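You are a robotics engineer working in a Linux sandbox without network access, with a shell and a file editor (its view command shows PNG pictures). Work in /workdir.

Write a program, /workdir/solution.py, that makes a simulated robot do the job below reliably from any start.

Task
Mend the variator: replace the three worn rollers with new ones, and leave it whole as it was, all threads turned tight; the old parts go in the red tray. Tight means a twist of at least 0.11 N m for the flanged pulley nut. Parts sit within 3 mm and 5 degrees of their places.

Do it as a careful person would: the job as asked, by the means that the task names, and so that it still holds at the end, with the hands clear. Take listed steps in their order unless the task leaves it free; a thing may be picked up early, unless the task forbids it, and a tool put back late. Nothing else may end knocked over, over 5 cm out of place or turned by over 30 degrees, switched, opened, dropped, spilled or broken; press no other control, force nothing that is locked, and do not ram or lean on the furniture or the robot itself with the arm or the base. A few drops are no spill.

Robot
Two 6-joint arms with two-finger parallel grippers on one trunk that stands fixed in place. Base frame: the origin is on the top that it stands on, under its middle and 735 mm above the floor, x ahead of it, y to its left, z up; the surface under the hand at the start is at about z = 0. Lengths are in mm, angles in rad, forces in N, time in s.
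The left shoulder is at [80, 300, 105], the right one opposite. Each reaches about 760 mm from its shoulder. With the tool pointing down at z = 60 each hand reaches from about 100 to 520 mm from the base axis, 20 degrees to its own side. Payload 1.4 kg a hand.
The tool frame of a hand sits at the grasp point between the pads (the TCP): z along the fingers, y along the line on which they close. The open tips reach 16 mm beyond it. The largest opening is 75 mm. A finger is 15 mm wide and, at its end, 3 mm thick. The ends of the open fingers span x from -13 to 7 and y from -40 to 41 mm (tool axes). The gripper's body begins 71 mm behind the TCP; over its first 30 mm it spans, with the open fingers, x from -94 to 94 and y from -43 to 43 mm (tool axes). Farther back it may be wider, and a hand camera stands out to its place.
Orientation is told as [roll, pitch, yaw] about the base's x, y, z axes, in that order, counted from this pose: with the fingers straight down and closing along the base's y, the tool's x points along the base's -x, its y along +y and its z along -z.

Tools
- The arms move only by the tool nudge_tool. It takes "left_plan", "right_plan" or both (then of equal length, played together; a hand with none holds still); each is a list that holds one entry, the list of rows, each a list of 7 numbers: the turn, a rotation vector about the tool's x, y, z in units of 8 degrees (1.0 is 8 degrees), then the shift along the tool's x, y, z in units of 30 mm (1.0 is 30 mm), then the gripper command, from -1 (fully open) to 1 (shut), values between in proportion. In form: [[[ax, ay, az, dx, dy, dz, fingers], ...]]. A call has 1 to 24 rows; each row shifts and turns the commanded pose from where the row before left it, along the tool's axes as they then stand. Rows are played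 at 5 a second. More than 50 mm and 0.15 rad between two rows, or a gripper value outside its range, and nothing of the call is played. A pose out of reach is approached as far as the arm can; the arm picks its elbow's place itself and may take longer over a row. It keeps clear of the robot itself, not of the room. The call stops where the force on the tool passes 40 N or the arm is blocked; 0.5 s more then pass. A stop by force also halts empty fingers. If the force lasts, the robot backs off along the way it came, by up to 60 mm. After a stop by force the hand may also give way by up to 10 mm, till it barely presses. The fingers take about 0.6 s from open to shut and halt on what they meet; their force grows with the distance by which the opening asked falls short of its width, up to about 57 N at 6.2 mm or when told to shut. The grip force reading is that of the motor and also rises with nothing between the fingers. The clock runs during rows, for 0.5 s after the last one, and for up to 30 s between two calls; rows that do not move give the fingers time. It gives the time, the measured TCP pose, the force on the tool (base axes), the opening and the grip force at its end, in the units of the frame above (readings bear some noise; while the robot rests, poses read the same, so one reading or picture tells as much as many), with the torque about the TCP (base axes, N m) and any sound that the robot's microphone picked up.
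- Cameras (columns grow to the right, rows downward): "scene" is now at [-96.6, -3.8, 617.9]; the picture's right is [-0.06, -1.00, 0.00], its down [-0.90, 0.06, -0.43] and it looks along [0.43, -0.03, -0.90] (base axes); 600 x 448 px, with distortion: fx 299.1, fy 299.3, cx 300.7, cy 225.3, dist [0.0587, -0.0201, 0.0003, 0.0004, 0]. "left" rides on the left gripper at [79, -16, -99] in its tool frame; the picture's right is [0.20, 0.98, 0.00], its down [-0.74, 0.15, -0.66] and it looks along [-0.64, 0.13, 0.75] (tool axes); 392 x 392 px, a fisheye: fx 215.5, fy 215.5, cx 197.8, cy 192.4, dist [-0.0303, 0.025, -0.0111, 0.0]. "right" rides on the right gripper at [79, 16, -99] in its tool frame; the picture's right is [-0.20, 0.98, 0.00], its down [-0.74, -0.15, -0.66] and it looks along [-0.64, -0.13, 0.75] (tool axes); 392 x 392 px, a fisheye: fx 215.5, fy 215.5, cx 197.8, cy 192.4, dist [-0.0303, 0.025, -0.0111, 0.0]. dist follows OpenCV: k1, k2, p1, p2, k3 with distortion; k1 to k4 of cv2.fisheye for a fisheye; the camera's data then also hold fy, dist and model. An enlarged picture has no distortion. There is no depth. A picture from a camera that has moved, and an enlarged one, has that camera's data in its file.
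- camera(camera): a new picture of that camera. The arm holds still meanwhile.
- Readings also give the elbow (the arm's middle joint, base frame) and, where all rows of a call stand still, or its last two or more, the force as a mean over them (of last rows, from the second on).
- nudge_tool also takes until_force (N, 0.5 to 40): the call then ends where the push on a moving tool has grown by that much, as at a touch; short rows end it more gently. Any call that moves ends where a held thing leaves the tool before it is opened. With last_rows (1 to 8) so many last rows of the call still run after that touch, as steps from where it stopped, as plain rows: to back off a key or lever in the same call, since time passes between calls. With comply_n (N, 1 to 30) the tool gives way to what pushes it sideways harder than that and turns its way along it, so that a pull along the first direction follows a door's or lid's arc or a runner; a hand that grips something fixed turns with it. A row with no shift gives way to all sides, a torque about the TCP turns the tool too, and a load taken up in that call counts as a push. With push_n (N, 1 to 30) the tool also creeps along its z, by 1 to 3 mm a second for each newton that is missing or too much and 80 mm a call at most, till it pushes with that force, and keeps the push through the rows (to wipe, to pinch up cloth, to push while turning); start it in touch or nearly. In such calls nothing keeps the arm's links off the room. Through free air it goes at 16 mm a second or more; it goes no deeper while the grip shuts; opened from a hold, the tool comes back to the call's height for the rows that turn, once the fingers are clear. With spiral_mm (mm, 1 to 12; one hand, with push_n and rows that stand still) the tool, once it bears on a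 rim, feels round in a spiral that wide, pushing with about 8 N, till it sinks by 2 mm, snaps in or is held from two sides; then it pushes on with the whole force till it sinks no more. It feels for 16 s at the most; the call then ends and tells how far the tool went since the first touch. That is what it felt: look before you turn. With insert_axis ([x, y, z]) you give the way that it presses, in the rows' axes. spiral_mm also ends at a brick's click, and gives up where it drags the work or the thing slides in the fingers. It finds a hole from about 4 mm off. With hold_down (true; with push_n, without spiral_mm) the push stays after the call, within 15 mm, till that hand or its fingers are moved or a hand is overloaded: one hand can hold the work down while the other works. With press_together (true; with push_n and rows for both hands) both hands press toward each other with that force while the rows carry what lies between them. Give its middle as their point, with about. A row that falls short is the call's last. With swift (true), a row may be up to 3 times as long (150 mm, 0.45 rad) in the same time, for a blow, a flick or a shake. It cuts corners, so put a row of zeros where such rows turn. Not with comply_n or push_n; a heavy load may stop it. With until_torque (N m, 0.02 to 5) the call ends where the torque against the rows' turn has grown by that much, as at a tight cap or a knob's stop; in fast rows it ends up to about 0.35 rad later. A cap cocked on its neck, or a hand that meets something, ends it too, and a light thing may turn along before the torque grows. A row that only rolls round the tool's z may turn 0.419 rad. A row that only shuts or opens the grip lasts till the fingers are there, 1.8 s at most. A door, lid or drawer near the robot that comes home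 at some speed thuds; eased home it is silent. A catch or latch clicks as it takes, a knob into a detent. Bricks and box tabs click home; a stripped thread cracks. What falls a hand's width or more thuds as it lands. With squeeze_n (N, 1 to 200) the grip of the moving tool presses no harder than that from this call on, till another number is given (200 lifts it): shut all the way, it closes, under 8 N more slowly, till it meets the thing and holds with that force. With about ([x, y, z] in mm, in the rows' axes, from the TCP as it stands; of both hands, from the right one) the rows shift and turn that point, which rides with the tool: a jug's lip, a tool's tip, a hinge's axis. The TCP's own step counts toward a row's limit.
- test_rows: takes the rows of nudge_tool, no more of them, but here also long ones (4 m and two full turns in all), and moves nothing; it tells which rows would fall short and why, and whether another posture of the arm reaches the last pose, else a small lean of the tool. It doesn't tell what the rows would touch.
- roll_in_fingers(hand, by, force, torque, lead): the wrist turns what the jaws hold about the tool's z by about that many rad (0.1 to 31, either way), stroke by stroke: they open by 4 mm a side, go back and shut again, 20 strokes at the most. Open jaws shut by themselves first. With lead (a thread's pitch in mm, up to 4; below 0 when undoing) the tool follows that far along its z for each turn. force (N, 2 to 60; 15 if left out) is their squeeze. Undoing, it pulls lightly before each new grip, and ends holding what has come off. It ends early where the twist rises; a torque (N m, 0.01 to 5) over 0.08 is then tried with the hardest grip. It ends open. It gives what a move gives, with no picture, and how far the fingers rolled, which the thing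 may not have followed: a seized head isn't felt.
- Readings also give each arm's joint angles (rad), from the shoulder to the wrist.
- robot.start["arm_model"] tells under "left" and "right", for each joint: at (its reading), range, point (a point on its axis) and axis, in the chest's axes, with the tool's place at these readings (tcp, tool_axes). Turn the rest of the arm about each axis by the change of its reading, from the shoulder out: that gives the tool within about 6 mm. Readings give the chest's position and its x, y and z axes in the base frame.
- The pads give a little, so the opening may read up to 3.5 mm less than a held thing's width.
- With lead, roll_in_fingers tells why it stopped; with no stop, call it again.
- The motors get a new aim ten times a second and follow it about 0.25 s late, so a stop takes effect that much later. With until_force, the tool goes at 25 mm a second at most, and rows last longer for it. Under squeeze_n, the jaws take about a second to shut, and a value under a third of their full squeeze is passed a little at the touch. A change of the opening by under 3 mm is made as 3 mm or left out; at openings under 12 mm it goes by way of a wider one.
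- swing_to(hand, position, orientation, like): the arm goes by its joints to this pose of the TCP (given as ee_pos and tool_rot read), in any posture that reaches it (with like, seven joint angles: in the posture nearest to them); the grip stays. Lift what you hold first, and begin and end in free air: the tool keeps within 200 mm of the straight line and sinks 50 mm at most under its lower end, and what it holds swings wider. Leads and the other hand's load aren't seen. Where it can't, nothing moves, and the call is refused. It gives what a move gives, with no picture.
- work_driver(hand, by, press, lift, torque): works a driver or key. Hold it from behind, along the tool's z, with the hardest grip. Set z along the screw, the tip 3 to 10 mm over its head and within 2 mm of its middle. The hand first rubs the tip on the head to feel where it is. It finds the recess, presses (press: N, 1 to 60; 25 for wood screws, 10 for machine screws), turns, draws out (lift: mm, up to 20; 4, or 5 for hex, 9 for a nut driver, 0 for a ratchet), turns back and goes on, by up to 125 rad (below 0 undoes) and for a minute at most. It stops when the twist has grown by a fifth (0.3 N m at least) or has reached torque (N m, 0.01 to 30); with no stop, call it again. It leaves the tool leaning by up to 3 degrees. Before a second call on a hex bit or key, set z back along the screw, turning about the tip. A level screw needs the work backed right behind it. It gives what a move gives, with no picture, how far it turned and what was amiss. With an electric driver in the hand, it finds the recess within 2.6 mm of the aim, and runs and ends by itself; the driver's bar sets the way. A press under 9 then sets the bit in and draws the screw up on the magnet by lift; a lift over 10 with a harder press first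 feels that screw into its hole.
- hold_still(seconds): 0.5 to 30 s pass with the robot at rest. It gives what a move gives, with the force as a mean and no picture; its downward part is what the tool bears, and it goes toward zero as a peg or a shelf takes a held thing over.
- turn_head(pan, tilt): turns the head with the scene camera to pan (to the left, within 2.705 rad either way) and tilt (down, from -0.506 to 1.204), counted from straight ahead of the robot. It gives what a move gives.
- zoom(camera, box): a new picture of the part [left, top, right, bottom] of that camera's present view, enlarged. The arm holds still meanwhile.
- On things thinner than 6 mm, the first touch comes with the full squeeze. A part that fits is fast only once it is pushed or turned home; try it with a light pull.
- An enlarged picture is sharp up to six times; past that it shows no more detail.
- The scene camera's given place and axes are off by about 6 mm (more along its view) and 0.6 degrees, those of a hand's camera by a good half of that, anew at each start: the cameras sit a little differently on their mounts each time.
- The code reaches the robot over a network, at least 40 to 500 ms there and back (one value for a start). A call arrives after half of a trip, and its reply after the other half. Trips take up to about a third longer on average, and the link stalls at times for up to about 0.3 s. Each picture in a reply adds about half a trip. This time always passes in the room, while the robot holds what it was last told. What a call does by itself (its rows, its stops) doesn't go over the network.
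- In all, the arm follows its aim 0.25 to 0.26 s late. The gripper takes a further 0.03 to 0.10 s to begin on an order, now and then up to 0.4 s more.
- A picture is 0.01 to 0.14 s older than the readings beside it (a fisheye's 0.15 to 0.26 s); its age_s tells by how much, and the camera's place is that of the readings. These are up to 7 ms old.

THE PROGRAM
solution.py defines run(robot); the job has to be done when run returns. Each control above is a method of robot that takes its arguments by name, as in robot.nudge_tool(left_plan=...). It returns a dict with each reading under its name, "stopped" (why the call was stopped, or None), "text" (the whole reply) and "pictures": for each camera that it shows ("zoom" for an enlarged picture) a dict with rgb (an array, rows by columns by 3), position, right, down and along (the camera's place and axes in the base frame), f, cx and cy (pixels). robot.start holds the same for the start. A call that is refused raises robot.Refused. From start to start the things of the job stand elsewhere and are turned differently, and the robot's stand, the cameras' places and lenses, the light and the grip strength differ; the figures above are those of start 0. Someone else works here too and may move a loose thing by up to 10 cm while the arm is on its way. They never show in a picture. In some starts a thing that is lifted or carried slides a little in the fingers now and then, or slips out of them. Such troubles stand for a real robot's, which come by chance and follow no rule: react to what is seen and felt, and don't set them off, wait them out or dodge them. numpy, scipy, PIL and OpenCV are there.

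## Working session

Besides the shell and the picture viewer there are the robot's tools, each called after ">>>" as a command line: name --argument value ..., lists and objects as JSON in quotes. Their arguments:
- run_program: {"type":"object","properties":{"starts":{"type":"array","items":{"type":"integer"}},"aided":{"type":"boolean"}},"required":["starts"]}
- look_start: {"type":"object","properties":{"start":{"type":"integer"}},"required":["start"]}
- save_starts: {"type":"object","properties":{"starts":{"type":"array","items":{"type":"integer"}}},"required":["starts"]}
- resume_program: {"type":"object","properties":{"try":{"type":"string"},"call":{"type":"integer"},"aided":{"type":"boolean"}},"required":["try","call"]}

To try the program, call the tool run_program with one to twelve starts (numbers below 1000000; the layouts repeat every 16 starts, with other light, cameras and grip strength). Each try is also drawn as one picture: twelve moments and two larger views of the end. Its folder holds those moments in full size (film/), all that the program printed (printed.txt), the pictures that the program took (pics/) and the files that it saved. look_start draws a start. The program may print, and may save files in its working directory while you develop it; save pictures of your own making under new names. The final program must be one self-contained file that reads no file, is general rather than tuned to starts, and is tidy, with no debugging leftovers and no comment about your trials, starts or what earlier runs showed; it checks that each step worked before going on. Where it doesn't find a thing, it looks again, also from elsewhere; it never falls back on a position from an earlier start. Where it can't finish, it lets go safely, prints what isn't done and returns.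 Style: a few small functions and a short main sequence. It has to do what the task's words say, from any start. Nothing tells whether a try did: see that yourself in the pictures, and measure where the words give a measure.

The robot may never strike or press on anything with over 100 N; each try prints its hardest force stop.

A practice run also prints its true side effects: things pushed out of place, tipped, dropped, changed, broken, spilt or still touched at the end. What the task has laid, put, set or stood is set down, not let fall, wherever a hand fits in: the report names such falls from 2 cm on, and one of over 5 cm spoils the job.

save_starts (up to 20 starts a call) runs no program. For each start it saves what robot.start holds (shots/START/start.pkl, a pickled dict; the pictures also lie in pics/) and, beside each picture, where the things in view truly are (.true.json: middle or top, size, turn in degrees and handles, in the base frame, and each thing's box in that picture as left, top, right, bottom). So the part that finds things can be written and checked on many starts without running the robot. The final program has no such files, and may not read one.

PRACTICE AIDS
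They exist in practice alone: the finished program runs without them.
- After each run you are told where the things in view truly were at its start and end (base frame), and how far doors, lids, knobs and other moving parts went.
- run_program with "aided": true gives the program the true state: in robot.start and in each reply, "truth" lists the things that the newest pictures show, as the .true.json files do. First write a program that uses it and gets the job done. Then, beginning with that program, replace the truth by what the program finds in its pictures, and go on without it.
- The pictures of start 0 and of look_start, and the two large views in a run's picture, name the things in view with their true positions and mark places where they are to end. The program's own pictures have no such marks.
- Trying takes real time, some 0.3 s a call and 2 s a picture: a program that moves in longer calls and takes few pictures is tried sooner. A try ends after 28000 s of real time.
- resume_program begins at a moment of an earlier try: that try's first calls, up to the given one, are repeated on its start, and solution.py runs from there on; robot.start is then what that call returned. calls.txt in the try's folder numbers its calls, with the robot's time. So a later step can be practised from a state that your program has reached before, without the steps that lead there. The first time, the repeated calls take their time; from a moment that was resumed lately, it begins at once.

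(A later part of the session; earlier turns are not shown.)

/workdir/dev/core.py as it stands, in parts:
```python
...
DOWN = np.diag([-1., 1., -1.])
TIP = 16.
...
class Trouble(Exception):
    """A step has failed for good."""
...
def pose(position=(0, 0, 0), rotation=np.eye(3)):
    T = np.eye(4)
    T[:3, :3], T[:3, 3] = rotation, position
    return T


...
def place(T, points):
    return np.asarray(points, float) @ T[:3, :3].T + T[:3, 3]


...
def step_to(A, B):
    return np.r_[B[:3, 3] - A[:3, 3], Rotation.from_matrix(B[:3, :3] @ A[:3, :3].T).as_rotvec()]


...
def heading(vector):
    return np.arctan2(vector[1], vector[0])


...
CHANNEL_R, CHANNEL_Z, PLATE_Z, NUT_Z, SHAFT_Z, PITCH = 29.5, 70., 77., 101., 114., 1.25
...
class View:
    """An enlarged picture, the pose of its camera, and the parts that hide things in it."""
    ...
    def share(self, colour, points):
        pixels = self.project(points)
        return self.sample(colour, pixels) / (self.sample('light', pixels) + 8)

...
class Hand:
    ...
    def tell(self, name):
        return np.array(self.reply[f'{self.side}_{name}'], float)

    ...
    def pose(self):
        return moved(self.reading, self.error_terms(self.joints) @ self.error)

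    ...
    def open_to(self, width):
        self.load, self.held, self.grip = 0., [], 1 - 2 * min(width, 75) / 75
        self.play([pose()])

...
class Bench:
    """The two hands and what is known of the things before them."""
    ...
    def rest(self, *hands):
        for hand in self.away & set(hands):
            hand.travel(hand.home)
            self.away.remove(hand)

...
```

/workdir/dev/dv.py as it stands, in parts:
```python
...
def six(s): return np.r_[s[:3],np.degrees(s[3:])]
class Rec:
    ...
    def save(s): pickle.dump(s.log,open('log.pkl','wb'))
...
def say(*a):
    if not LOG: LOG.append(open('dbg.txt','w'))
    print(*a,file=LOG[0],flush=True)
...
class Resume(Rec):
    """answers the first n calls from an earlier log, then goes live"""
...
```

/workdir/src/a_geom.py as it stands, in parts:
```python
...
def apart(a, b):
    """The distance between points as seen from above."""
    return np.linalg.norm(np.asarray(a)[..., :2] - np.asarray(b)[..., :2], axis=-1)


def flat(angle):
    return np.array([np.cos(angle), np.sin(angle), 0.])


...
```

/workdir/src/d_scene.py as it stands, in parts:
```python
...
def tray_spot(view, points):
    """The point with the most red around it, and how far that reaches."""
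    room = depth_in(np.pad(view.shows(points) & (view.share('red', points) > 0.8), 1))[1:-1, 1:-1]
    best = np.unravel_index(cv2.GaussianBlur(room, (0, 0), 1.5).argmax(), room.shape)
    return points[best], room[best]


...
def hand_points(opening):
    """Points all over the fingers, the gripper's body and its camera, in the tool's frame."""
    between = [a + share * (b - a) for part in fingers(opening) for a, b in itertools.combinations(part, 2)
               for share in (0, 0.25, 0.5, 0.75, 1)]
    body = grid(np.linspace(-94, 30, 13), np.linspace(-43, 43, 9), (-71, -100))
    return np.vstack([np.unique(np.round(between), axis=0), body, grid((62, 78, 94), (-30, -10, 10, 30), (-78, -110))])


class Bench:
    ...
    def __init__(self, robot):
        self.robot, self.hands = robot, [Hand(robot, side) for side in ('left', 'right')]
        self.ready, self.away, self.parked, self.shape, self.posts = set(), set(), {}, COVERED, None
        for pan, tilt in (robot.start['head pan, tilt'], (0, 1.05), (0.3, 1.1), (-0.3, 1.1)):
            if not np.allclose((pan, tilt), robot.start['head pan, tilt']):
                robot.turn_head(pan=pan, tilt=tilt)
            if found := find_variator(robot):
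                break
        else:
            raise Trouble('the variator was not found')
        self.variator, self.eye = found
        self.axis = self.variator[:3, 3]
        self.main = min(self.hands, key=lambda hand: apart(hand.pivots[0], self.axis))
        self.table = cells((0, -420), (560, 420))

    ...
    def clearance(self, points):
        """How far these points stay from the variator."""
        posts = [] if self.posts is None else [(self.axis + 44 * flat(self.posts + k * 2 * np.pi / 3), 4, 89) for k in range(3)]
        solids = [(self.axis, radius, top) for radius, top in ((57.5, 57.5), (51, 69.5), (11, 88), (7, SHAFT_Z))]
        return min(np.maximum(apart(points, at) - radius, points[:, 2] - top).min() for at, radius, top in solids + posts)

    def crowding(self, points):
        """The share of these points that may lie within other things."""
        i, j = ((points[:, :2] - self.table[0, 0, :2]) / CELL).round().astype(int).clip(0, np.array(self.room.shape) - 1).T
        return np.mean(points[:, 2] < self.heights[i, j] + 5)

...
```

```bash
cd /workdir; cat src/e_job.py src/f_rollers.py
```

```text
# ---------------------------------------------------------------- the nut and the ramp plate

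Part = namedtuple('Part', 'name shape radius height grip width opening period')
THE_NUT = Part('nut', NUT, 13.6, 14, 4.5, 18.3, 32, np.pi / 3)
THE_PLATE = Part('ramp plate', PLATE, 47.6, 24, 14.5, 27.8, 44, 2 * np.pi / 3)


def turns_of(part, T):
    return [T @ upright((0, 0, 0), angle) for angle in np.arange(-0.5, 0.5, 0.1 if part is THE_NUT else 0.04) * part.period]


def measure_held(hand, shape, radius, held):
    """The pose of a held thing in the tool's frame, given where it was."""
    hand.held = []
    return np.linalg.inv(hand.pose) @ hand.locate(shape, radius, [hand.pose @ held], spread(*[1.2] * 3, *[0.035] * 3))


def park(bench, part, held, near):
    """Sets the held part down on the bare table."""
    hand = bench.main
    bench.survey()
    for spot in bench.free_spots(part.radius, near)[:60]:
        for angle in (0, 0.8, -0.8, 1.5, -1.5):
            G = hand_pose(spot + part.grip * UP, hand.bearing(spot) + angle)
            if not bench.crowding(place(G, hand_points(part.opening))[::-1][:250]) and hand.allows(G):
                G = moved(G, spot - (G @ held)[:3, 3])
                bench.parked[part.name] = G @ held
                return set_down(hand, G, part.opening)
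    raise Trouble(f'there is no room for the {part.name}')


def set_down(hand, G, opening):
    hand.travel(moved(G, 22 * UP))
    hand.go(moved(G, 8 * UP), 2)
    hand.go(moved(G, -1.5 * UP), pace=4)
    hand.open_to(opening)
    hand.lift(30)


def fetch(bench, part, grips):
    """Picks the parked part up by the first of the grips, in its own frame, that can be reached. Gives its pose in the hand."""
    hand, T = bench.use(bench.main), bench.parked[part.name]
    hand.open_to(part.opening)
    grip = next((grip for grip in grips if hand.allows(T @ grip)), None)
    if grip is None:
        raise Trouble(f'the {part.name} is out of reach')
    hand.travel(moved(T @ grip, 45 * UP))
    T = hand.locate(part.shape, part.radius, turns_of(part, T), spread(4, 4, 2, 0.015, 0.015, 0.04))
    hand.go(moved(upright(T[:3, 3], heading(T[:3, 0])) @ grip, 14 * UP), 1)
    T = hand.locate(part.shape, part.radius, [T], spread(1, 1, 1, 0.01, 0.01, 0.02))
    hand.go(upright(T[:3, 3], heading(T[:3, 0])) @ grip, 0.7)
    hand.take(part.width)
    hand.lift(30)
    return measure_held(hand, part.shape, part.radius, np.linalg.inv(grip))


def put_over_shaft(bench, part, held, T, seat):
    """Lowers the held part over the shaft till its foot is at the seat's height."""
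    hand = bench.main
    outline = np.vstack([drum(part.radius, 0, 6), drum(14, part.height)])
    top = SHAFT_Z + 2 if part is THE_NUT else SHAFT_Z - 8
    hand.travel(moved(T, (SHAFT_Z + 8) * UP) @ np.linalg.inv(held))
    for height in (top + 6, top):
        hand.held = [place(held, outline)]
        bench.sight(hand)
        hand.go(moved(T, height * UP) @ np.linalg.inv(held), 0.4)
    bench.sight(hand)
    hand.go(moved(T, top * UP) @ np.linalg.inv(held), 0.35)
    hand.go(moved(T, (seat - 1.5) * UP) @ np.linalg.inv(held), pace=2.5)
    return (hand.pose @ held)[2, 3] - seat


def see_nut(bench, height):
    bench.sight(bench.main)
    guesses = turns_of(THE_NUT, upright(bench.axis + height * UP))
    return bench.main.locate(NUT, 16, guesses, spread(0.5, 0.5, 1.5, 0.01, 0.01, 0.06))


def nut_grip(bench, height, yaw):
    return hand_pose(bench.axis + (height + THE_NUT.grip) * UP, yaw)


def grip_nut(bench, nut, way):
    """Turns the open hand back round the nut and grips two flats. Gives the hand's yaw."""
    hand = bench.main
    middle = hand.bearing(bench.axis)
    now = middle + wrap(heading(hand.pose[:3, 1]) - np.pi / 2 - middle)
    first = middle - 1.35 * way
    first += wrap(heading(nut[:3, 0]) - first, np.pi / 3)
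    level = hand.pose[2, 3] - TIP - THE_NUT.grip
    level = level if level > nut[2, 3] + 5 else nut[2, 3]
    count = int(abs(first - now) / 0.137) + 2
    hand.follow([hand.pose] + [nut_grip(bench, level, yaw) for yaw in np.linspace(now, first, count)[1:]])
    hand.go(nut_grip(bench, nut[2, 3], first), 0.8)
    hand.take(THE_NUT.width)
    return first


def turn_nut(bench, nut, first, way, **options):
    """Turns the gripped nut as far as the wrist goes, up (way 1) or down (-1). Gives its pose and why it stopped."""
    hand = bench.main
    by = hand.bearing(bench.axis) + way * np.pi / 2 - first
    parts = np.linspace(0, by, int(abs(by) / 0.137) + 2)
    stopped = hand.follow([nut_grip(bench, nut[2, 3] + part * PITCH / (2 * np.pi), first + part) for part in parts], **options)
    by += wrap(heading(hand.pose[:3, 1]) - np.pi / 2 - first - by)
    return upright(nut[:3, 3] + by * PITCH / (2 * np.pi) * UP, first + by), stopped


def take_off_nut(bench):
    hand = bench.use(bench.main)
    hand.open_to(THE_NUT.opening)
    hand.travel(nut_grip(bench, NUT_Z + 20, hand.bearing(bench.axis) - 1.35))
    nut = see_nut(bench, NUT_Z)
    for stroke in range(24):
        nut, _ = turn_nut(bench, nut, grip_nut(bench, nut, 1), 1)
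        if nut[2, 3] > NUT_Z + 7:
            before = hand.pose
            hand.lift(5)
            if hand.pose[2, 3] > before[2, 3] + 2.5:
                hand.lift(20, 5)
                held = measure_held(hand, NUT, 16, np.linalg.inv(before) @ nut)
                return park(bench, THE_NUT, held, hand.home[:3, 3] * [0.6, 1, 0])
            hand.follow([moved(before, 5 * UP), before])
        hand.open_to(THE_NUT.opening)
        if stroke % 4 == 0:
            nut = see_nut(bench, nut[2, 3])
    raise Trouble('the nut does not come off')


def hub_grips(bench):
    """Ways to hold the plate's hub on the variator, the one that lifts it highest first."""
    hand = bench.main
    grips = [hand_pose(bench.axis + (PLATE_Z + THE_PLATE.grip) * UP, hand.bearing(bench.axis) + angle)
             for angle in (1.4, -1.4, 1, -1, 0.5, -0.5, 0)]
    return [G for G in grips if hand.reaches(G, moved(G, 32 * UP))]


def take_off_plate(bench):
    hand, G = bench.use(bench.main), hub_grips(bench)[0]
    hand.open_to(THE_PLATE.opening)
    hand.travel(moved(G, 32 * UP))
    for height in (12, 0):
        bench.sight(hand)
        hand.go(moved(G, height * UP), 0.6)
    hand.take(THE_PLATE.width)
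    held = np.linalg.inv(hand.pose) @ upright(bench.axis + PLATE_Z * UP)
    hand.lift(32, 4)
    bench.shape = [*BODY, *SHAFT]
    park(bench, THE_PLATE, held, (120, 0.45 * hand.home[1, 3]))


def put_on_plate(bench):
    hand, seat = bench.use(bench.main), upright(bench.axis, bench.posts)
    bench.parked[THE_PLATE.name] = bench.parked[THE_PLATE.name] @ upright((0, 0, 0), bench.posts)
    held = fetch(bench, THE_PLATE, [np.linalg.inv(moved(seat, PLATE_Z * UP)) @ G for G in hub_grips(bench)])
    left = put_over_shaft(bench, THE_PLATE, held, seat, PLATE_Z)
    if left > 1.5:
        raise Trouble('the ramp plate does not go home')
    hand.open_to(THE_PLATE.opening)
    bench.shape = COVERED
    hand.lift(30)


def put_on_nut(bench):
    hand = bench.use(bench.main)
    T = bench.parked[THE_NUT.name]
    yaws = sorted(np.arange(6) * np.pi / 3, key=lambda yaw: abs(wrap(heading(T[:3, 0]) + yaw - hand.bearing(T[:3, 3]))))
    held = fetch(bench, THE_NUT, [hand_pose(THE_NUT.grip * UP, yaw) for yaw in yaws])
    first = hand.bearing(bench.axis) + np.pi / 2
    seat = upright(bench.axis, heading((hand_pose((0, 0, 0), first) @ held)[:3, 0]))
    left = put_over_shaft(bench, THE_NUT, held, seat, NUT_Z + 8)
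    if left > 2:
        raise Trouble('the nut does not go on')
    nut = hand.pose @ held
    for stroke in range(24):
        near = nut[2, 3] < NUT_Z + 1.5
        nut, tight = turn_nut(bench, nut, first, -1, **(dict(swing=0.05, until_torque=0.25) if near else {}))
        hand.open_to(THE_NUT.opening)
        if tight:
            return hand.lift(25)
        if stroke % 4 == 1 or near:
            nut = see_nut(bench, nut[2, 3])
        first = grip_nut(bench, nut, -1)
    raise Trouble('the nut does not get tight')


# ---------------------------------------------------------------- the rollers

ENDS, GIRTH = 14.4, 19.3


def in_channel(bench, angle, out=0., up=0.):
    return upright(bench.axis, angle) @ pose([CHANNEL_R + out, 0, CHANNEL_Z + up]) @ LYING


def find_posts(bench, view):
    """How the sheave is turned, from its channels' walls and its three guide posts."""
    def best(shape, angles):
        return max(angles, key=lambda angle: view.scores(shape, upright(bench.axis, angle), gap=1.5)[0])

    walls = best(RIBS, np.radians(np.arange(0, 60, 0.4)))
    return best(POSTS, (walls, walls + np.pi / 3))


def read_channels(bench):
    """What the head sees in the six channels: the angles of those with a 'new' roller, a 'worn' one or 'none'."""
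    bench.rest(*bench.hands)
    view = head_view(bench.robot, bench.eye, bench.axis + drum(62, 55, 100, sides=8))
    bench.posts = find_posts(bench, view)
    channels = dict(new=[], worn=[], none=[])
    for angle in bench.posts + np.radians(np.arange(30, 360, 60)):
        points = place(upright(bench.axis, angle), grid(np.arange(24, 36), np.arange(-5, 6), [CHANNEL_Z + 7]))
        points = points[view.shows(points, [bench.axis + part[0] for part in SHAFT])]
        green, blue = (np.median(view.share(colour, points)) for colour in ('green', 'blue'))
        channels['new' if green > 0.25 else 'worn' if blue < -0.15 else 'none'].append(angle)
    return channels


def channel_grip(bench, hand, angle):
    """The best pose in which this hand can hold a roller in the channel by its ends, or None."""
    middle, points = in_channel(bench, angle)[:3, 3], hand_points(24)
    for pitch, flip in grid(np.radians([0, 7, -7, 14, -14, 21, -21, 28, -28]), (0, np.pi)):
        G = hand_pose(middle, angle + flip, pitch, short=2)
        upper = place(G, points[points[:, 2] < TIP - 8])
        if bench.clearance(upper) > 3 and hand.reaches(G, moved(G, 24 * UP), slack=0.05):
            return G
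    return None


def over_channel(bench, hand, angle, G):
    """Brings the hand to just above the pose G at a channel, coming from outside and above."""
    hand.travel(moved(G, 32 * UP + 6 * flat(angle)))
    for height in (20, 11.5):
        bench.sight(hand)
        hand.go(moved(G, height * UP), 0.5)


def leave_channel(hand, angle):
    start = hand.pose
    hand.follow([start, moved(start, 16 * UP), hand.leaned(moved(start, 32 * UP + 6 * flat(angle)))], 6)


def drop_in_tray(bench, hand, spot):
    """Lays the held roller down in the tray, near the spot or wherever the tray is now."""
    pitch = next(pitch for pitch in np.arange(0, -0.8, -0.1) if hand.reaches(hand_pose(spot + 50 * UP, hand.bearing(spot), pitch)))
    hand.travel(hand_pose(spot + 110 * UP, hand.bearing(spot), pitch))
    points = cells(spot - 170, spot + 170, 14)
    spot, room = tray_spot(hand.look(points[::8, ::8].reshape(-1, 3)), points)
    if room < 22:
        raise Mishap('the tray is not where it was')
    G = hand_pose([*spot[:2], 15], hand.bearing(spot), pitch, short=2)
    hand.go(moved(G, 35 * UP), pace=25)
    hand.go(G)
    hand.open_to(26)
    hand.lift(40, 15)


def take_out_worn_rollers(bench):
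    for _ in range(8):
        worn = read_channels(bench)['worn']
        if not worn:
            return
        spot, room = tray_spot(bench.survey(), bench.table + 14 * UP)
        hand = bench.use(min(bench.hands, key=lambda hand: apart(hand.pivots[0], spot)))
        for angle in worn:
            G = channel_grip(bench, hand, angle)
            hand.open_to(23)
            over_channel(bench, hand, angle, G)
            hand.go(G, 0.7, pace=4)
            hand.take(ENDS, 30)
            hand.held = [drum(12, TIP - 9, TIP + 13)]
            leave_channel(hand, angle)
            drop_in_tray(bench, hand, spot)
    raise Trouble('worn rollers are left in the variator')


def stands(T):
    return abs(T[2, 2]) > 0.7


def along_sight(view, point, sigma):
    """The covariance of a roller's pose that is doubtful mostly in its distance from the camera."""
    ray = (point - view.camera[:3, 3]) / np.linalg.norm(point - view.camera[:3, 3])
    doubt = spread(1.5, 1.5, 1.5, 0.04, 0.04, 0.15)
    doubt[:3, :3] += sigma ** 2 * np.outer(ray, ray)
    return doubt


def inspect_roller(bench, hand, spot):
    """Looks down on the spot and gives the pose of the loose roller that lies or stands nearest to it."""
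    hand.travel(hand.aloft(hand_pose(spot, hand.bearing(spot))))
    for radius in (45, 130):
        view = hand.look(spot + drum(radius, 0, sides=8))
        for at in sorted(green_spots(view, bench.variator), key=lambda at: apart(at, spot))[:2]:
            guesses = [upright(at)] + [upright(at, yaw) @ LYING for yaw in np.radians(np.arange(0, 180, 15))]
            T, _, met = view.find(roller, guesses, along_sight(view, at, 6), tries=8)
            if met > 0.5:
                return T
    raise Mishap('no roller is where the head saw one')


def roller_grips(bench, T, takers):
    """Ways to grip a loose roller, the best first: (hand, the tool's pose, width). Takers can put it straight in."""
    points = hand_points(34)
    upper, ways = points[points[:, 2] < TIP - 22], []
    yaws = np.arange(12) * np.pi / 6 if stands(T) else heading(T[:3, 2]) - np.pi / 2 + np.arange(4) * np.pi / 2
    for k, yaw in enumerate(yaws):
        width = GIRTH if stands(T) or k % 2 else ENDS
        for pitch, lean in grid(np.radians([0, 6, -6, 12, -12, 20, -20, 27, -27, 35, -35]), np.radians([0, 8, -8, 16, -16])):
            G = hand_pose(T[:3, 3], yaw, pitch, lean, 1.5 if width == ENDS else -2)
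            if bench.clearance(place(G, points)) > 6 and place(G, points)[:, 2].min() > 1:
                cost = (0 if stands(T) and abs(pitch) > 0.6 else 0.7 + abs(pitch)) + 2 * abs(lean)
                cost += 30 * bench.crowding(place(G, upper))
                ways += [(cost + (width == GIRTH) + (hand not in takers) + apart(hand.pivots[0], T[:3, 3]) / 1500
                          + 0.02 * abs(wrap(yaw - hand.bearing(T[:3, 3]))), hand, G, width)
                         for hand in bench.hands if apart(hand.pivots[0], T[:3, 3]) < 520]
    return [way[1:] for way in sorted(ways, key=lambda way: way[0])]


def pick_roller(bench, T, takers):
    """Picks up the loose roller at T. Gives the hand, the roller's pose in it, and the width by which it is held."""
    for hand, G, width in roller_grips(bench, T, takers):
        if hand.reaches(G, moved(G, 20 * UP)) and bench.use(hand).allows(G):
            break
    else:
        raise Mishap('a new roller is out of reach')
    hand.open_to(width + 14)
    hand.travel(moved(G, 38 * UP))
    for height, doubt in ((16, spread(3, 3, 2.5, 0.04, 0.04, 0.12)), (0, spread(1, 1, 1.2, 0.04, 0.04, 0.05))):
        seen = hand.locate(roller, 14, [T], doubt)
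        yaw = 0 if stands(T) else wrap(heading(seen[:3, 2]) - heading(T[:3, 2]), np.pi)
        G, T = upright(seen[:3, 3], yaw) @ pose(-T[:3, 3]) @ G, seen
        hand.go(moved(G, height * UP), 0.8)
    hand.take(width, 30)
    held = np.linalg.inv(hand.pose) @ T
    hand.lift(25)
    if width == ENDS:
        held = pose(held[:3, 3] * [1, 0, 1]) @ LYING
    return hand, measure_held(hand, roller, 14, held), width


def lay_aside(bench, hand, held, takers):
    """Lays the held roller where it can be taken by its ends; a standing one is tipped over if the grip allows."""
    now = hand.pose
    pitch = -np.arcsin(now[2, 0] / np.hypot(now[2, 0], now[2, 2]))
    if stands(now @ held) and abs(pitch) > 0.5:
        pitch -= np.sign(pitch) * np.radians(72)
    points = hand_points(34)
    upper = points[points[:, 2] < TIP - 15]
    for spot in bench.free_spots(14, (140, 0.4 * hand.home[1, 3]))[:150]:
        if not any(taker.reaches(hand_pose(spot + 30 * UP, taker.bearing(spot))) for taker in takers):
            continue
        for angle in (0, 0.8, -0.8, 1.5, -1.5):
            G = hand_pose(spot, hand.bearing(spot) + angle, pitch)
            G = moved(G, np.r_[spot[:2] - (G @ held)[:2, 3], 1.5 - place(G @ held, drum(10, -7, 7))[:, 2].min()])
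            if not bench.crowding(place(G, upper)) and bench.clearance(place(G, points)) > 15 and hand.allows(G):
                return set_down(hand, G, 34)
    raise Trouble('there is no room to lay a roller down')


def seat_roller(bench, hand, held, angle):
    """Puts the held roller into the channel."""
    G = channel_grip(bench, hand, angle)
    G = moved(G, in_channel(bench, angle, 1, 0.5)[:3, 3] - (G @ held)[:3, 3])
    G = moved(G, max(0, CHANNEL_Z + 1.5 - place(G, [0, 0, TIP])[2]) * UP)
    hand.held = [place(held, drum(10.5, -8, 8))]
    over_channel(bench, hand, angle, G)
    hand.go(G, pace=2.5)
    hand.open_to(22)
    leave_channel(hand, angle)


def put_in_new_rollers(bench):
    for _ in range(14):
        empty = read_channels(bench)['none']
        if not empty:
            return
        spots = green_spots(bench.survey(), bench.variator)
        if not spots:
            raise Trouble('a new roller was not found')
        takers = [hand for hand in bench.hands if any(channel_grip(bench, hand, angle) is not None for angle in empty)]
        hand = bench.use(min(bench.hands, key=lambda hand: apart(hand.pivots[0], spots[0]) - 120 * (hand in takers)))
        hand, held, width = pick_roller(bench, inspect_roller(bench, hand, spots[0]), takers)
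        if width == ENDS and hand in takers:
            seat_roller(bench, hand, held, next(angle for angle in empty if channel_grip(bench, hand, angle) is not None))
        else:
            lay_aside(bench, hand, held, takers)
    raise Trouble('a channel is left without a new roller')
```

```bash
cd /workdir; cat dev/dv.py dev/t18.py dev/build.py dev/views.py; cat solution.py
```

```text
"""dev helpers on top of core"""
from core import *
import pickle
np.set_printoptions(precision=2,suppress=True,linewidth=200)
def logs(run): return pickle.load(open(f'/workdir/runs/{run}/log.pkl','rb'))
def readpose(r,side): return pose(r[side+'_ee_pos'],Rotation.from_euler('xyz',r[side+'_tool_rot']).as_matrix()@DOWN)
def zooms(run):
    last=None
    for i,(n,kw,r) in enumerate(logs(run)):
        if 'left_ee_pos' in r: last=r
        if n=='zoom': yield i,kw,r['pictures']['zoom'],last
def overlay(rgb,v,items,sc=2,gain=1.):
    im=cv2.resize(np.clip(rgb*float(gain),0,255).astype(np.uint8),None,fx=sc,fy=sc,interpolation=cv2.INTER_CUBIC)
    k=0
    for shape,T in items:
        for P,n,c,s in v.outline(shape,T):
            col=[(255,0,0),(0,255,255),(255,255,0),(255,0,255)][k%4]; k+=1
            for u in (v.project(P)+.5)*sc-.5: cv2.circle(im,(int(round(u[0]*4)),int(round(u[1]*4))),4,col,-1,cv2.LINE_AA,2)
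    return im
def tile(ims,cols,out='/workdir/pics/a.png'):
    h=max(i.shape[0] for i in ims);w=max(i.shape[1] for i in ims)
    W=np.zeros((h*((len(ims)+cols-1)//cols),w*min(cols,len(ims)),3),np.uint8)
    for k,i in enumerate(ims):
        if i.ndim==2: i=np.dstack([i]*3)
        W[k//cols*h:k//cols*h+i.shape[0],k%cols*w:k%cols*w+i.shape[1]]=i
    cv2.imwrite(out,W[...,::-1])
def six(s): return np.r_[s[:3],np.degrees(s[3:])]
class Rec:
    def __init__(s,robot): s._r=robot; s.start=robot.start; s.Refused=robot.Refused; s.log=[('start',{},robot.start)]
    def __getattr__(s,n):
        f=getattr(s._r,n)
        def g(**kw):
            r=f(**kw); s.log.append((n,kw,r)); return r
        return g
    def save(s): pickle.dump(s.log,open('log.pkl','wb'))
LOG=[]
def say(*a):
    if not LOG: LOG.append(open('dbg.txt','w'))
    print(*a,file=LOG[0],flush=True)
def show(h,tag='',ref=None):
    r=h.reply; T=h.pose; tip=place(T,[0,0,TIP])-(0 if ref is None else ref[:3,3])
    say(tag,'t',r['time'],'tip',tip,'rpy',np.degrees(Rotation.from_matrix(T[:3,:3]@DOWN).as_euler('xyz')),'F',h.tell('ft_force'),'T',h.tell('ft_torque'),'w',h.opening,h.tell('grip_force'),'q4,6',h.joints[[3,5]],r['stopped'] or '')
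def truth(r,name): return [t for t in r['truth'] if name in t['name']]
def extra(r):
    return [l for l in r['text'].split('\n') if not l.startswith(('left_','right_','chest','head pan','time','left joints','right joints','truth'))]
class Resume(Rec):
    """answers the first n calls from an earlier log, then goes live"""
    def __init__(s,robot,run,n):
        s._r=robot; s.Refused=getattr(robot,'Refused',ValueError); s.old=logs(run); s.start=s.old[0][2]; s.log=[s.old[0]]; s.n=n
    def __getattr__(s,n):
        def g(**kw):
            i=len(s.log)
            if i<=s.n:
                m,k,r=s.old[i]; assert m==n,(i,m,n); kw=k
            else: r=getattr(s._r,n)(**kw)
            s.log.append((n,kw,r)); return r
        return g
def views(run):
    out={}
    for v in pickle.load(open(f'/workdir/runs/{run}/views.pkl','rb')):
        w=View(dict(rgb=v.rgb,f=v.f,cx=v.middle[0],cy=v.middle[1]),v.camera,v.covers); w.rgb=v.rgb; out[v.call]=w
    return out
def rect(v,T,half,z=0,res=0.15,gain=1.,ticks=10):
    """picture laid on the plane z of frame T; x up, y left"""
    n=int(2*half/res); a=half-np.arange(n)*res
    X,Y=np.meshgrid(a,a,indexing='ij'); u=v.project(place(T,np.dstack([X,Y,X*0+z]))).astype(np.float32)
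    im=np.clip(cv2.remap(v.rgb,u[...,0],u[...,1],cv2.INTER_CUBIC)*float(gain),0,255).astype(np.uint8)
    if ticks:
        for x in np.arange(-(half//ticks)*ticks,half,ticks):
            for y in np.arange(-(half//ticks)*ticks,half,ticks): cv2.circle(im,(int(round((half-y)/res)),int(round((half-x)/res))),1,(255,0,0) if x and y else (0,255,255),-1)
    return im
class Shot:
    """a saved start as a robot whose zooms are cut from the one scene picture"""
    def __init__(s,k):
        import json,glob
        s.start=pickle.load(open(f'/workdir/shots/{k}/start.pkl','rb')); s.Refused=ValueError
        tr=json.load(open(glob.glob(f'/workdir/shots/{k}/pics/*scene.true.json')[0])); s.truth=tr if isinstance(tr,list) else tr['things']
    def camera(s,camera): return s.start
    def zoom(s,camera,box):
        p=s.start['pictures'][camera]; K=np.array([[p['f'],0,p['cx']],[0,p['fy'],p['cy']],[0,0,1]]); z=600/(box[2]-box[0])
        N=np.array([[p['f']*z,0,(p['cx']-box[0]+.5)*z-.5],[0,p['f']*z,(p['cy']-box[1]+.5)*z-.5],[0,0,1]])
        m=cv2.initUndistortRectifyMap(K,np.array(p['dist'],float),None,N,(600,448),cv2.CV_32FC1)
        return dict(pictures=dict(zoom=dict(p,rgb=cv2.remap(p['rgb'],*m,cv2.INTER_CUBIC),f=N[0,0],cx=N[0,2],cy=N[1,2])))
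from dv import *
R=Shot(0); b=Bench.__new__(Bench); b.hands=[Hand(R,s) for s in('left','right')]; b.posts=np.radians(60)
for at in ((225,30),(275,30),(275,-20),(225,-70),(275,-120)):
    b.axis=np.array([*at,0.])
    for h in b.hands:
        o=[]
        for a in np.radians(np.arange(30,360,60)):
            G=channel_grip(b,h,a)
            o.append('   --   ' if G is None else '%4d,%3d'%(np.degrees(wrap(heading(G[:3,1])-np.pi/2-a)),np.degrees(np.arcsin(G[2,0]))))
        print(at,h.side,*o)
for k in range(16):
    R=Shot(k); b=Bench.__new__(Bench); b.robot=R; b.eye=lens_pose(R.start['pictures']['scene']); b.hands=[Hand(R,s) for s in('left','right')]
    b.variator=pose([t for t in R.truth if 'finned' in t['name']][0]['centre'][:2]+[0]); b.axis=b.variator[:3,3]; b.table=cells((0,-420),(560,420))
    v=b.survey(); m=min(b.hands,key=lambda h:apart(h.pivots[0],b.axis))
    print(k,[tuple(map(int,p[:2])) for p in green_spots(v,b.variator)],'tray',*tray_spot(v,b.table+14*UP),m.side,'plate',b.free_spots(47.6,(120,.45*m.home[1,3]))[:1],'nut',b.free_spots(13.6,m.home[:3,3]*[.6,1,0])[:1])
import glob
src=''.join(open(f).read() for f in sorted(glob.glob('/workdir/src/[a-z]_*.py')))
open('/workdir/dev/core.py','w').write(src)
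"""replays a run's solution offline, saving every View made (with rgb) -> runs/X/views.pkl"""
import sys,os; sys.path.insert(0,'/workdir/dev')
import dv,core
from dv import *
run=sys.argv[1]; os.chdir('/tmp')
VS=[]; R=Resume(None,run,10**9)
old=core.View.__init__
def init(s,picture,camera,covers=()):
    old(s,picture,camera,covers); s.rgb=picture['rgb']; s.call=len(R.log)-1; VS.append(s)
core.View.__init__=init
g={}; exec(open(f'/workdir/runs/{run}/solution.py').read(),g)
try: g['go'](R)
except IndexError as e: print('end',e)
for v in VS: del v.colours
pickle.dump(VS,open(f'/workdir/runs/{run}/views.pkl','wb')); print([v.call for v in VS])
import sys; sys.path.insert(0,'/workdir/dev')
from dv import *
def run(robot):
    H={s:Hand(robot,s) for s in('left','right')}; data=[]
    def test(h,T):
        b=heading(T[:3,3]-h.pivots[0]); 
        mid=pose([250,h.pivots[0][1]*.5,60],h.home[:3,:3]); half=step_to(mid,pose(mid[:3,3],T[:3,:3]))
        way=[h.home,mid,moved(mid,half/2),moved(mid,half),moved(T,[70,0,50]),T@pose([0,0,-40]),T]; steps=[step_to(np.eye(4),np.linalg.inv(a)@b) for a,b in itertools.pairwise(way)]
        rows=[[*map(float,np.r_[s[3:]/np.radians(8),s[:3]/30]),0.2] for s in steps]
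        r=robot.test_rows(**{h.side+'_plan':[rows]}); t=r.get(h.side+' hand would fall short','')
        return '6' not in t.split('(')[0],t
    for x,y,z,yaw in ((75,16,10,-168),(84,17,10,18),(65,63,10,146),(123,227,20,109),(160,253,8,-28),(167,210,10,-16)):
      for side,h in H.items():
        if side=='right' and y>100: continue
        for k in range(4):
          line=[]
          for lean in (-15,0,15):
            o=''
            for pitch in (-40,-25,-12,0,12,25,40):
                T=hand_pose([x,y,z],np.radians(yaw+90*k),np.radians(pitch))@pose([0,0,TIP],turn([np.radians(lean),0,0]))@pose([0,0,-TIP])
                if h.solve(T)[1]<0.03: o+='.'; continue
                ok,t=test(h,T); data.append((side,T,ok,t)); o+='O' if ok else 'x'
            line.append(o)
          say((x,y),side,'ends' if k%2==0 else 'girth',int(np.degrees(wrap(np.radians(yaw+90*k)))),*line)
    pickle.dump(data,open('data.pkl','wb'))
```

```bash
cd /workdir; python3 - <<'E'
import re
p='src/d_scene.py'; s=open(p).read()
old=s[s.index("        posts = [] if self.posts is None"):s.index("    def crowding")]
new='''        solids = [(self.axis, radius, top) for radius, top in ((57.5, 57.5), (51, 69.5), (11, 88), (7, SHAFT_Z))]
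        solids += [(self.axis + out * flat(self.posts + k * 2 * np.pi / 3), 1.8, 89) for k in range(3) for out in (41, 44, 47)]
        return min(np.maximum(apart(points, at) - radius, points[:, 2] - top).min() for at, radius, top in solids)

'''
s=s.replace(old,new).replace("COVERED, None\n","COVERED, 0.\n").replace("view.share('red', points) > 0.8","view.share('red', points) > 0.6")
open(p,'w').write(s)
p='src/f_rollers.py'; s=open(p).read()
s=s.replace("hand_points(24)","hand_points(22)").replace("bench.clearance(upper) > 3","bench.clearance(upper) > 1.5").replace("hand.open_to(23)","hand.open_to(22)")
open(p,'w').write(s)
E
python3 dev/build.py; cd dev; python3 t18.py
```

```text
(225, 30) left    0,  0 -180,  0 -180,  0    0,  0    0,  0    0,  0
(225, 30) right    0, -7    0, -7    0,  0 -180,  0 -180,  0    0,  0
(275, 30) left    0,  0 -180,  0 -180,  0    0,  0    0,  0    0,  0
(275, 30) right    0, -7    0, -7    0,  0 -180,  0 -180,  0    0,  0
(275, -20) left    0,  0 -180,  0 -180,  0    0,  0    0, -7    0, -7
(275, -20) right    0,  0    0,  0    0,  0 -180,  0 -180,  0    0,  0
(225, -70) left    0,  0 -180,  0 -180,  0    0,  0    0, -7    0, -7
(225, -70) right    0,  0    0,  0    0,  0 -180,  0 -180,  0    0,  0
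(275, -120) left    --    -180,-14 -180,-14    --       0,-21    0,-21
(275, -120) right    0,  0    0,  0    0,  0 -180,  0 -180,  0    0,  0
0 [(348, 96), (334, 140), (64, 69)] tray [ 294. -162.   14.] 61.772095 left plate [[ 96. 144.   0.]] nut [[384. 264.   0.]]
1 [(326, 63), (156, 170), (106, 91)] tray [ 258. -147.   14.] 60.0 left plate [[ 108. -108.    0.]] nut [[360. 240.   0.]]
2 [(423, 58), (365, 127), (121, 31)] tray [ 246. -201.   14.] 55.725594 right plate [[ 120. -120.    0.]] nut [[ 228. -312.    0.]]
3 [(379, 213), (147, 46), (122, 238)] tray [ 273. -153.   14.] 56.92559 left plate [[120. -60.   0.]] nut [[300. 252.   0.]]
4 [(369, -36), (122, 35), (157, 208)] tray [ 321. -192.   14.] 56.92559 right plate [[ 120. -132.    0.]] nut [[ 240. -300.    0.]]
5 [(354, -115), (319, 167), (154, 177)] tray [ 303. -213.   14.] 61.181396 right plate [[ 132. -132.    0.]] nut [[ 240. -324.    0.]]
6 [(269, 222), (216, 220), (138, -50)] tray [ 273. -207.   14.] 58.725594 right plate [[  72. -120.    0.]] nut [[ 240. -312.    0.]]
7 [(373, 178), (110, 33), (87, 172)] tray [ 318. -141.   14.] 58.725594 left plate [[108. 108.   0.]] nut [[240. 276.   0.]]
8 [(377, 12), (140, -66), (113, 112)] tray [ 300. -306.   14.] 58.134895 right plate [[  60. -120.    0.]] nut [[ 204. -228.    0.]]
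9 [(322, 118), (79, 19), (250, 270)] tray [ 297. -165.   14.] 56.92559 left plate [[ 84. 120.   0.]] nut [[336. 252.   0.]]
10 [(142, -38), (155, 51), (149, 99)] tray [ 246. -129.   14.] 56.95349 left plate [[ 60. 120.   0.]] nut [[156. 168.   0.]]
11 [(376, 49), (150, -46), (97, 132)] tray [ 225. -231.   14.] 59.31629 right plate [[  96. -120.    0.]] nut [[ 264. -360.    0.]]
12 [(296, 196), (70, 132), (152, 246)] tray [ 276. -141.   14.] 60.0 left plate [[ 96. -96.   0.]] nut [[384. 264.   0.]]
13 [(394, -47), (416, 226), (298, 162)] tray [ 318. -153.   14.] 60.0 left plate [[120. 120.   0.]] nut [[168. 180.   0.]]
14 [(384, -61), (129, 99), (100, 15)] tray [ 300. -228.   14.] 62.9535 right plate [[  84. -120.    0.]] nut [[ 288. -348.    0.]]
15 [(414, 64), (154, 52), (63, 128)] tray [ 270. -150.   14.] 56.92559 left plate [[144. 144.   0.]] nut [[156. 168.   0.]]
```

```bash
cd /workdir; cat > src/g_main.py <<'E'
# ---------------------------------------------------------------- the job

STEPS = [(take_off_nut, 'take the nut off'), (take_off_plate, 'take the ramp plate off'),
         (take_out_worn_rollers, 'lay the worn rollers in the tray'), (put_in_new_rollers, 'put the new rollers in'),
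         (put_on_plate, 'put the ramp plate on'), (put_on_nut, 'screw the nut tight')]


def persist(bench, step, tries=6):
    """Does the step, and starts it anew after a mishap."""
    for _ in range(tries):
        try:
            return step(bench)
        except Mishap as mishap:
            print(f'Trying again: {mishap}.')
    raise Trouble('it went wrong too often')


def run(robot):
    left = list(STEPS)
    try:
        bench = Bench(robot)
        while left:
            persist(bench, left[0][0])
            left.pop(0)
        bench.rest(*bench.hands)
        print('The variator is mended.')
    except (Trouble, robot.Refused) as trouble:
        print(f'Stopped: {trouble}. Not done: {", ".join(words for _, words in left)}.')
E
cat >> dev/dv.py <<'E'
import core,traceback,time as _time
VIEWS=[]
def trace(robot):
    """logs what the hands do; keeps all views"""
    H=core.Hand
    def wrapm(cls,name,after):
        old=getattr(cls,name)
        def f(s,*a,**k):
            try: r=old(s,*a,**k)
            except core.Mishap as e: say('   !!',name,e); raise
            after(s,r,a,k); return r
        setattr(cls,name,f)
    n=lambda: len(robot.log)-1
    def state(h):
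        T=h.pose; return f"#{n()} t{h.reply['time']:.0f} {h.side[0]} tip{place(T,[0,0,TIP]).round(1)} rpy{np.degrees(Rotation.from_matrix(T[:3,:3]@DOWN).as_euler('xyz')).round(1)} F{h.tell('ft_force').round(0)} Tz{h.tell('ft_torque')[2]} w{h.opening} {h.reply['stopped'] or ''}"
    c0=H.call
    def call(s,name,**k):
        try: return c0(s,name,**k)
        finally:
            snd=[l for l in s.reply['text'].split('\n') if 'sound' in l.lower() or 'heard' in l.lower()]
            say('     ',state(s),len(list(k.values())[0][0]) if name=='nudge_tool' else name,{a:b for a,b in k.items() if 'plan' not in a} or '',snd or '')
    H.call=call
    wrapm(H,'go',lambda s,r,a,k: say('    go',k or '',a[1:] or '','miss',six(step_to(s.pose,a[0]))))
    wrapm(H,'locate',lambda s,r,a,k: say(f'    locate #{n()} met {s.met:.2f} at',r[:3,3],'z',r[:3,2],'yaw %.1f'%np.degrees(heading(r[:3,0])),'shift',six(step_to(a[2][0],r))))
    s0=H.sight
    def sight(s,*a,**k):
        b=s.pose; r=s0(s,*a,**k); say(f'    sight #{n()} met {s.met:.2f} jump',six(step_to(b@pose([0,0,TIP]),s.pose@pose([0,0,TIP])))); return r
    H.sight=sight
    wrapm(H,'take',lambda s,r,a,k:0)
    i0=core.View.__init__
    def init(s,picture,camera,covers=()):
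        i0(s,picture,camera,covers); s.rgb=picture['rgb']; s.call=n(); VIEWS.append(s)
    core.View.__init__=init
    import types
    for name,f in list(vars(core).items()):
        if isinstance(f,types.FunctionType) and f.__code__.co_varnames[:1]==('bench',) and name not in('in_channel','nut_grip','channel_grip','hub_grips','persist'):
            def g(*a,_f=f,_n=name,**k):
                say(f'> {_n} #{n()}'); r=_f(*a,**k)
                if _n in('read_channels',): say('  =',{k:np.degrees(v).round(0) for k,v in r.items()})
                elif isinstance(r,np.ndarray) and r.shape==(4,4): say(f'  {_n} =',r[:3,3],'z',r[:3,2])
                elif isinstance(r,float): say(f'  {_n} = {r:.2f}')
                return r
            setattr(core,name,g)
    core.STEPS[:]=[(getattr(core,f.__name__),w) for f,w in core.STEPS]
def slim(r):
    r=dict(r); r.pop('text',0) if 0 else 0; return r
def finish(robot):
    robot.save()
    import shutil; shutil.copy(core.__file__,'core.py')
    for v in VIEWS: v.__dict__.pop('colours',0)
    pickle.dump(VIEWS,open('views.pkl','wb'))
def dev_run(robot,go=None,resume=None):
    robot=Resume(robot,*resume) if resume else Rec(robot); trace(robot)
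    try: (go or core.run)(robot)
    except Exception: say(traceback.format_exc()); print(traceback.format_exc()[-600:])
    finally: finish(robot)
E
cat > solution.py <<'E'
import sys; sys.path.insert(0,'/workdir/dev')
import dv
def run(robot):
    dv.dev_run(robot)
E
python3 dev/build.py; cd dev; python3 -c "import dv"
```

```text
(no output)
```

>>> run_program --starts '[1]' --aided true

```text
start 1: the program ran to its end; ended at 555 s after 346 calls; force stops 0; side effects: none; picture: runs/012_start1/film.png
truly, at the start (base frame, mm): finned sheave middle [225.0, 30.0, 33.0], turned -90.0 degrees; sliding sheave middle [225.0, 30.0, 67.0], turned -90.0 degrees; green roller middle [152.0, 169.0, 20.0], turned 26.0 degrees; green roller middle [325.0, 66.0, 10.0], turned -89.0 degrees; green roller middle [107.0, 93.0, 10.0], turned 4.0 degrees; dark ramp plate middle [224.0, 30.0, 89.0], turned -90.0 degrees; flanged pulley nut middle [225.0, 30.0, 108.0], turned -90.0 degrees; red tray top [260.0, -143.0, 4.0], turned -87.0 degrees; new spark plug middle [310.0, 310.0, 39.0], turned -90.0 degrees; red plug boot middle [312.0, 360.0, 40.0], turned 0.0 degrees; tall head nut middle [320.0, 410.0, 32.0], turned -90.0 degrees; thick head washer middle [235.0, 310.0, 27.0], turned -90.0 degrees; tall head nut middle [275.0, 410.0, 32.0], turned -90.0 degrees; thick head washer middle [235.0, 360.0, 27.0], turned -90.0 degrees; tall head nut middle [320.0, 460.0, 32.0], turned -90.0 degrees; wooden peg board middle [250.0, 385.0, 15.0], turned -90.0 degrees
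truly, at the end (base frame, mm): finned sheave middle [225.0, 30.0, 33.0], turned -90.0 degrees; steel boss middle [226.0, 30.0, 65.0], turned -92.0 degrees; sliding sheave middle [226.0, 30.0, 67.0], turned -98.0 degrees; green roller middle [222.0, 0.0, 70.0], turned -98.0 degrees; green roller middle [249.0, 12.0, 70.0], turned -38.0 degrees; green roller middle [203.0, 47.0, 70.0], turned -38.0 degrees; green roller middle [230.0, 59.0, 70.0], turned 82.0 degrees; green roller middle [253.0, 39.0, 74.0], turned 25.0 degrees; green roller middle [199.0, 18.0, 70.0], turned -158.0 degrees; dark ramp plate middle [115.0, -103.0, 12.0], turned 167.0 degrees; flanged pulley nut middle [352.0, 236.0, 7.0], turned 19.0 degrees; worn roller middle [294.0, -167.0, 14.0], turned -151.0 degrees; worn roller middle [225.0, -122.0, 14.0], turned 48.0 degrees; worn roller middle [250.0, -148.0, 14.0], turned 39.0 degrees; red tray top [260.0, -143.0, 4.0], turned -87.0 degrees; new spark plug middle [310.0, 310.0, 39.0], turned -90.0 degrees
Trying again: the left camera does not show the part where it should be.
Stopped: a new roller was not found. Not done: put the new rollers in, put the ramp plate on, screw the nut tight.
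```

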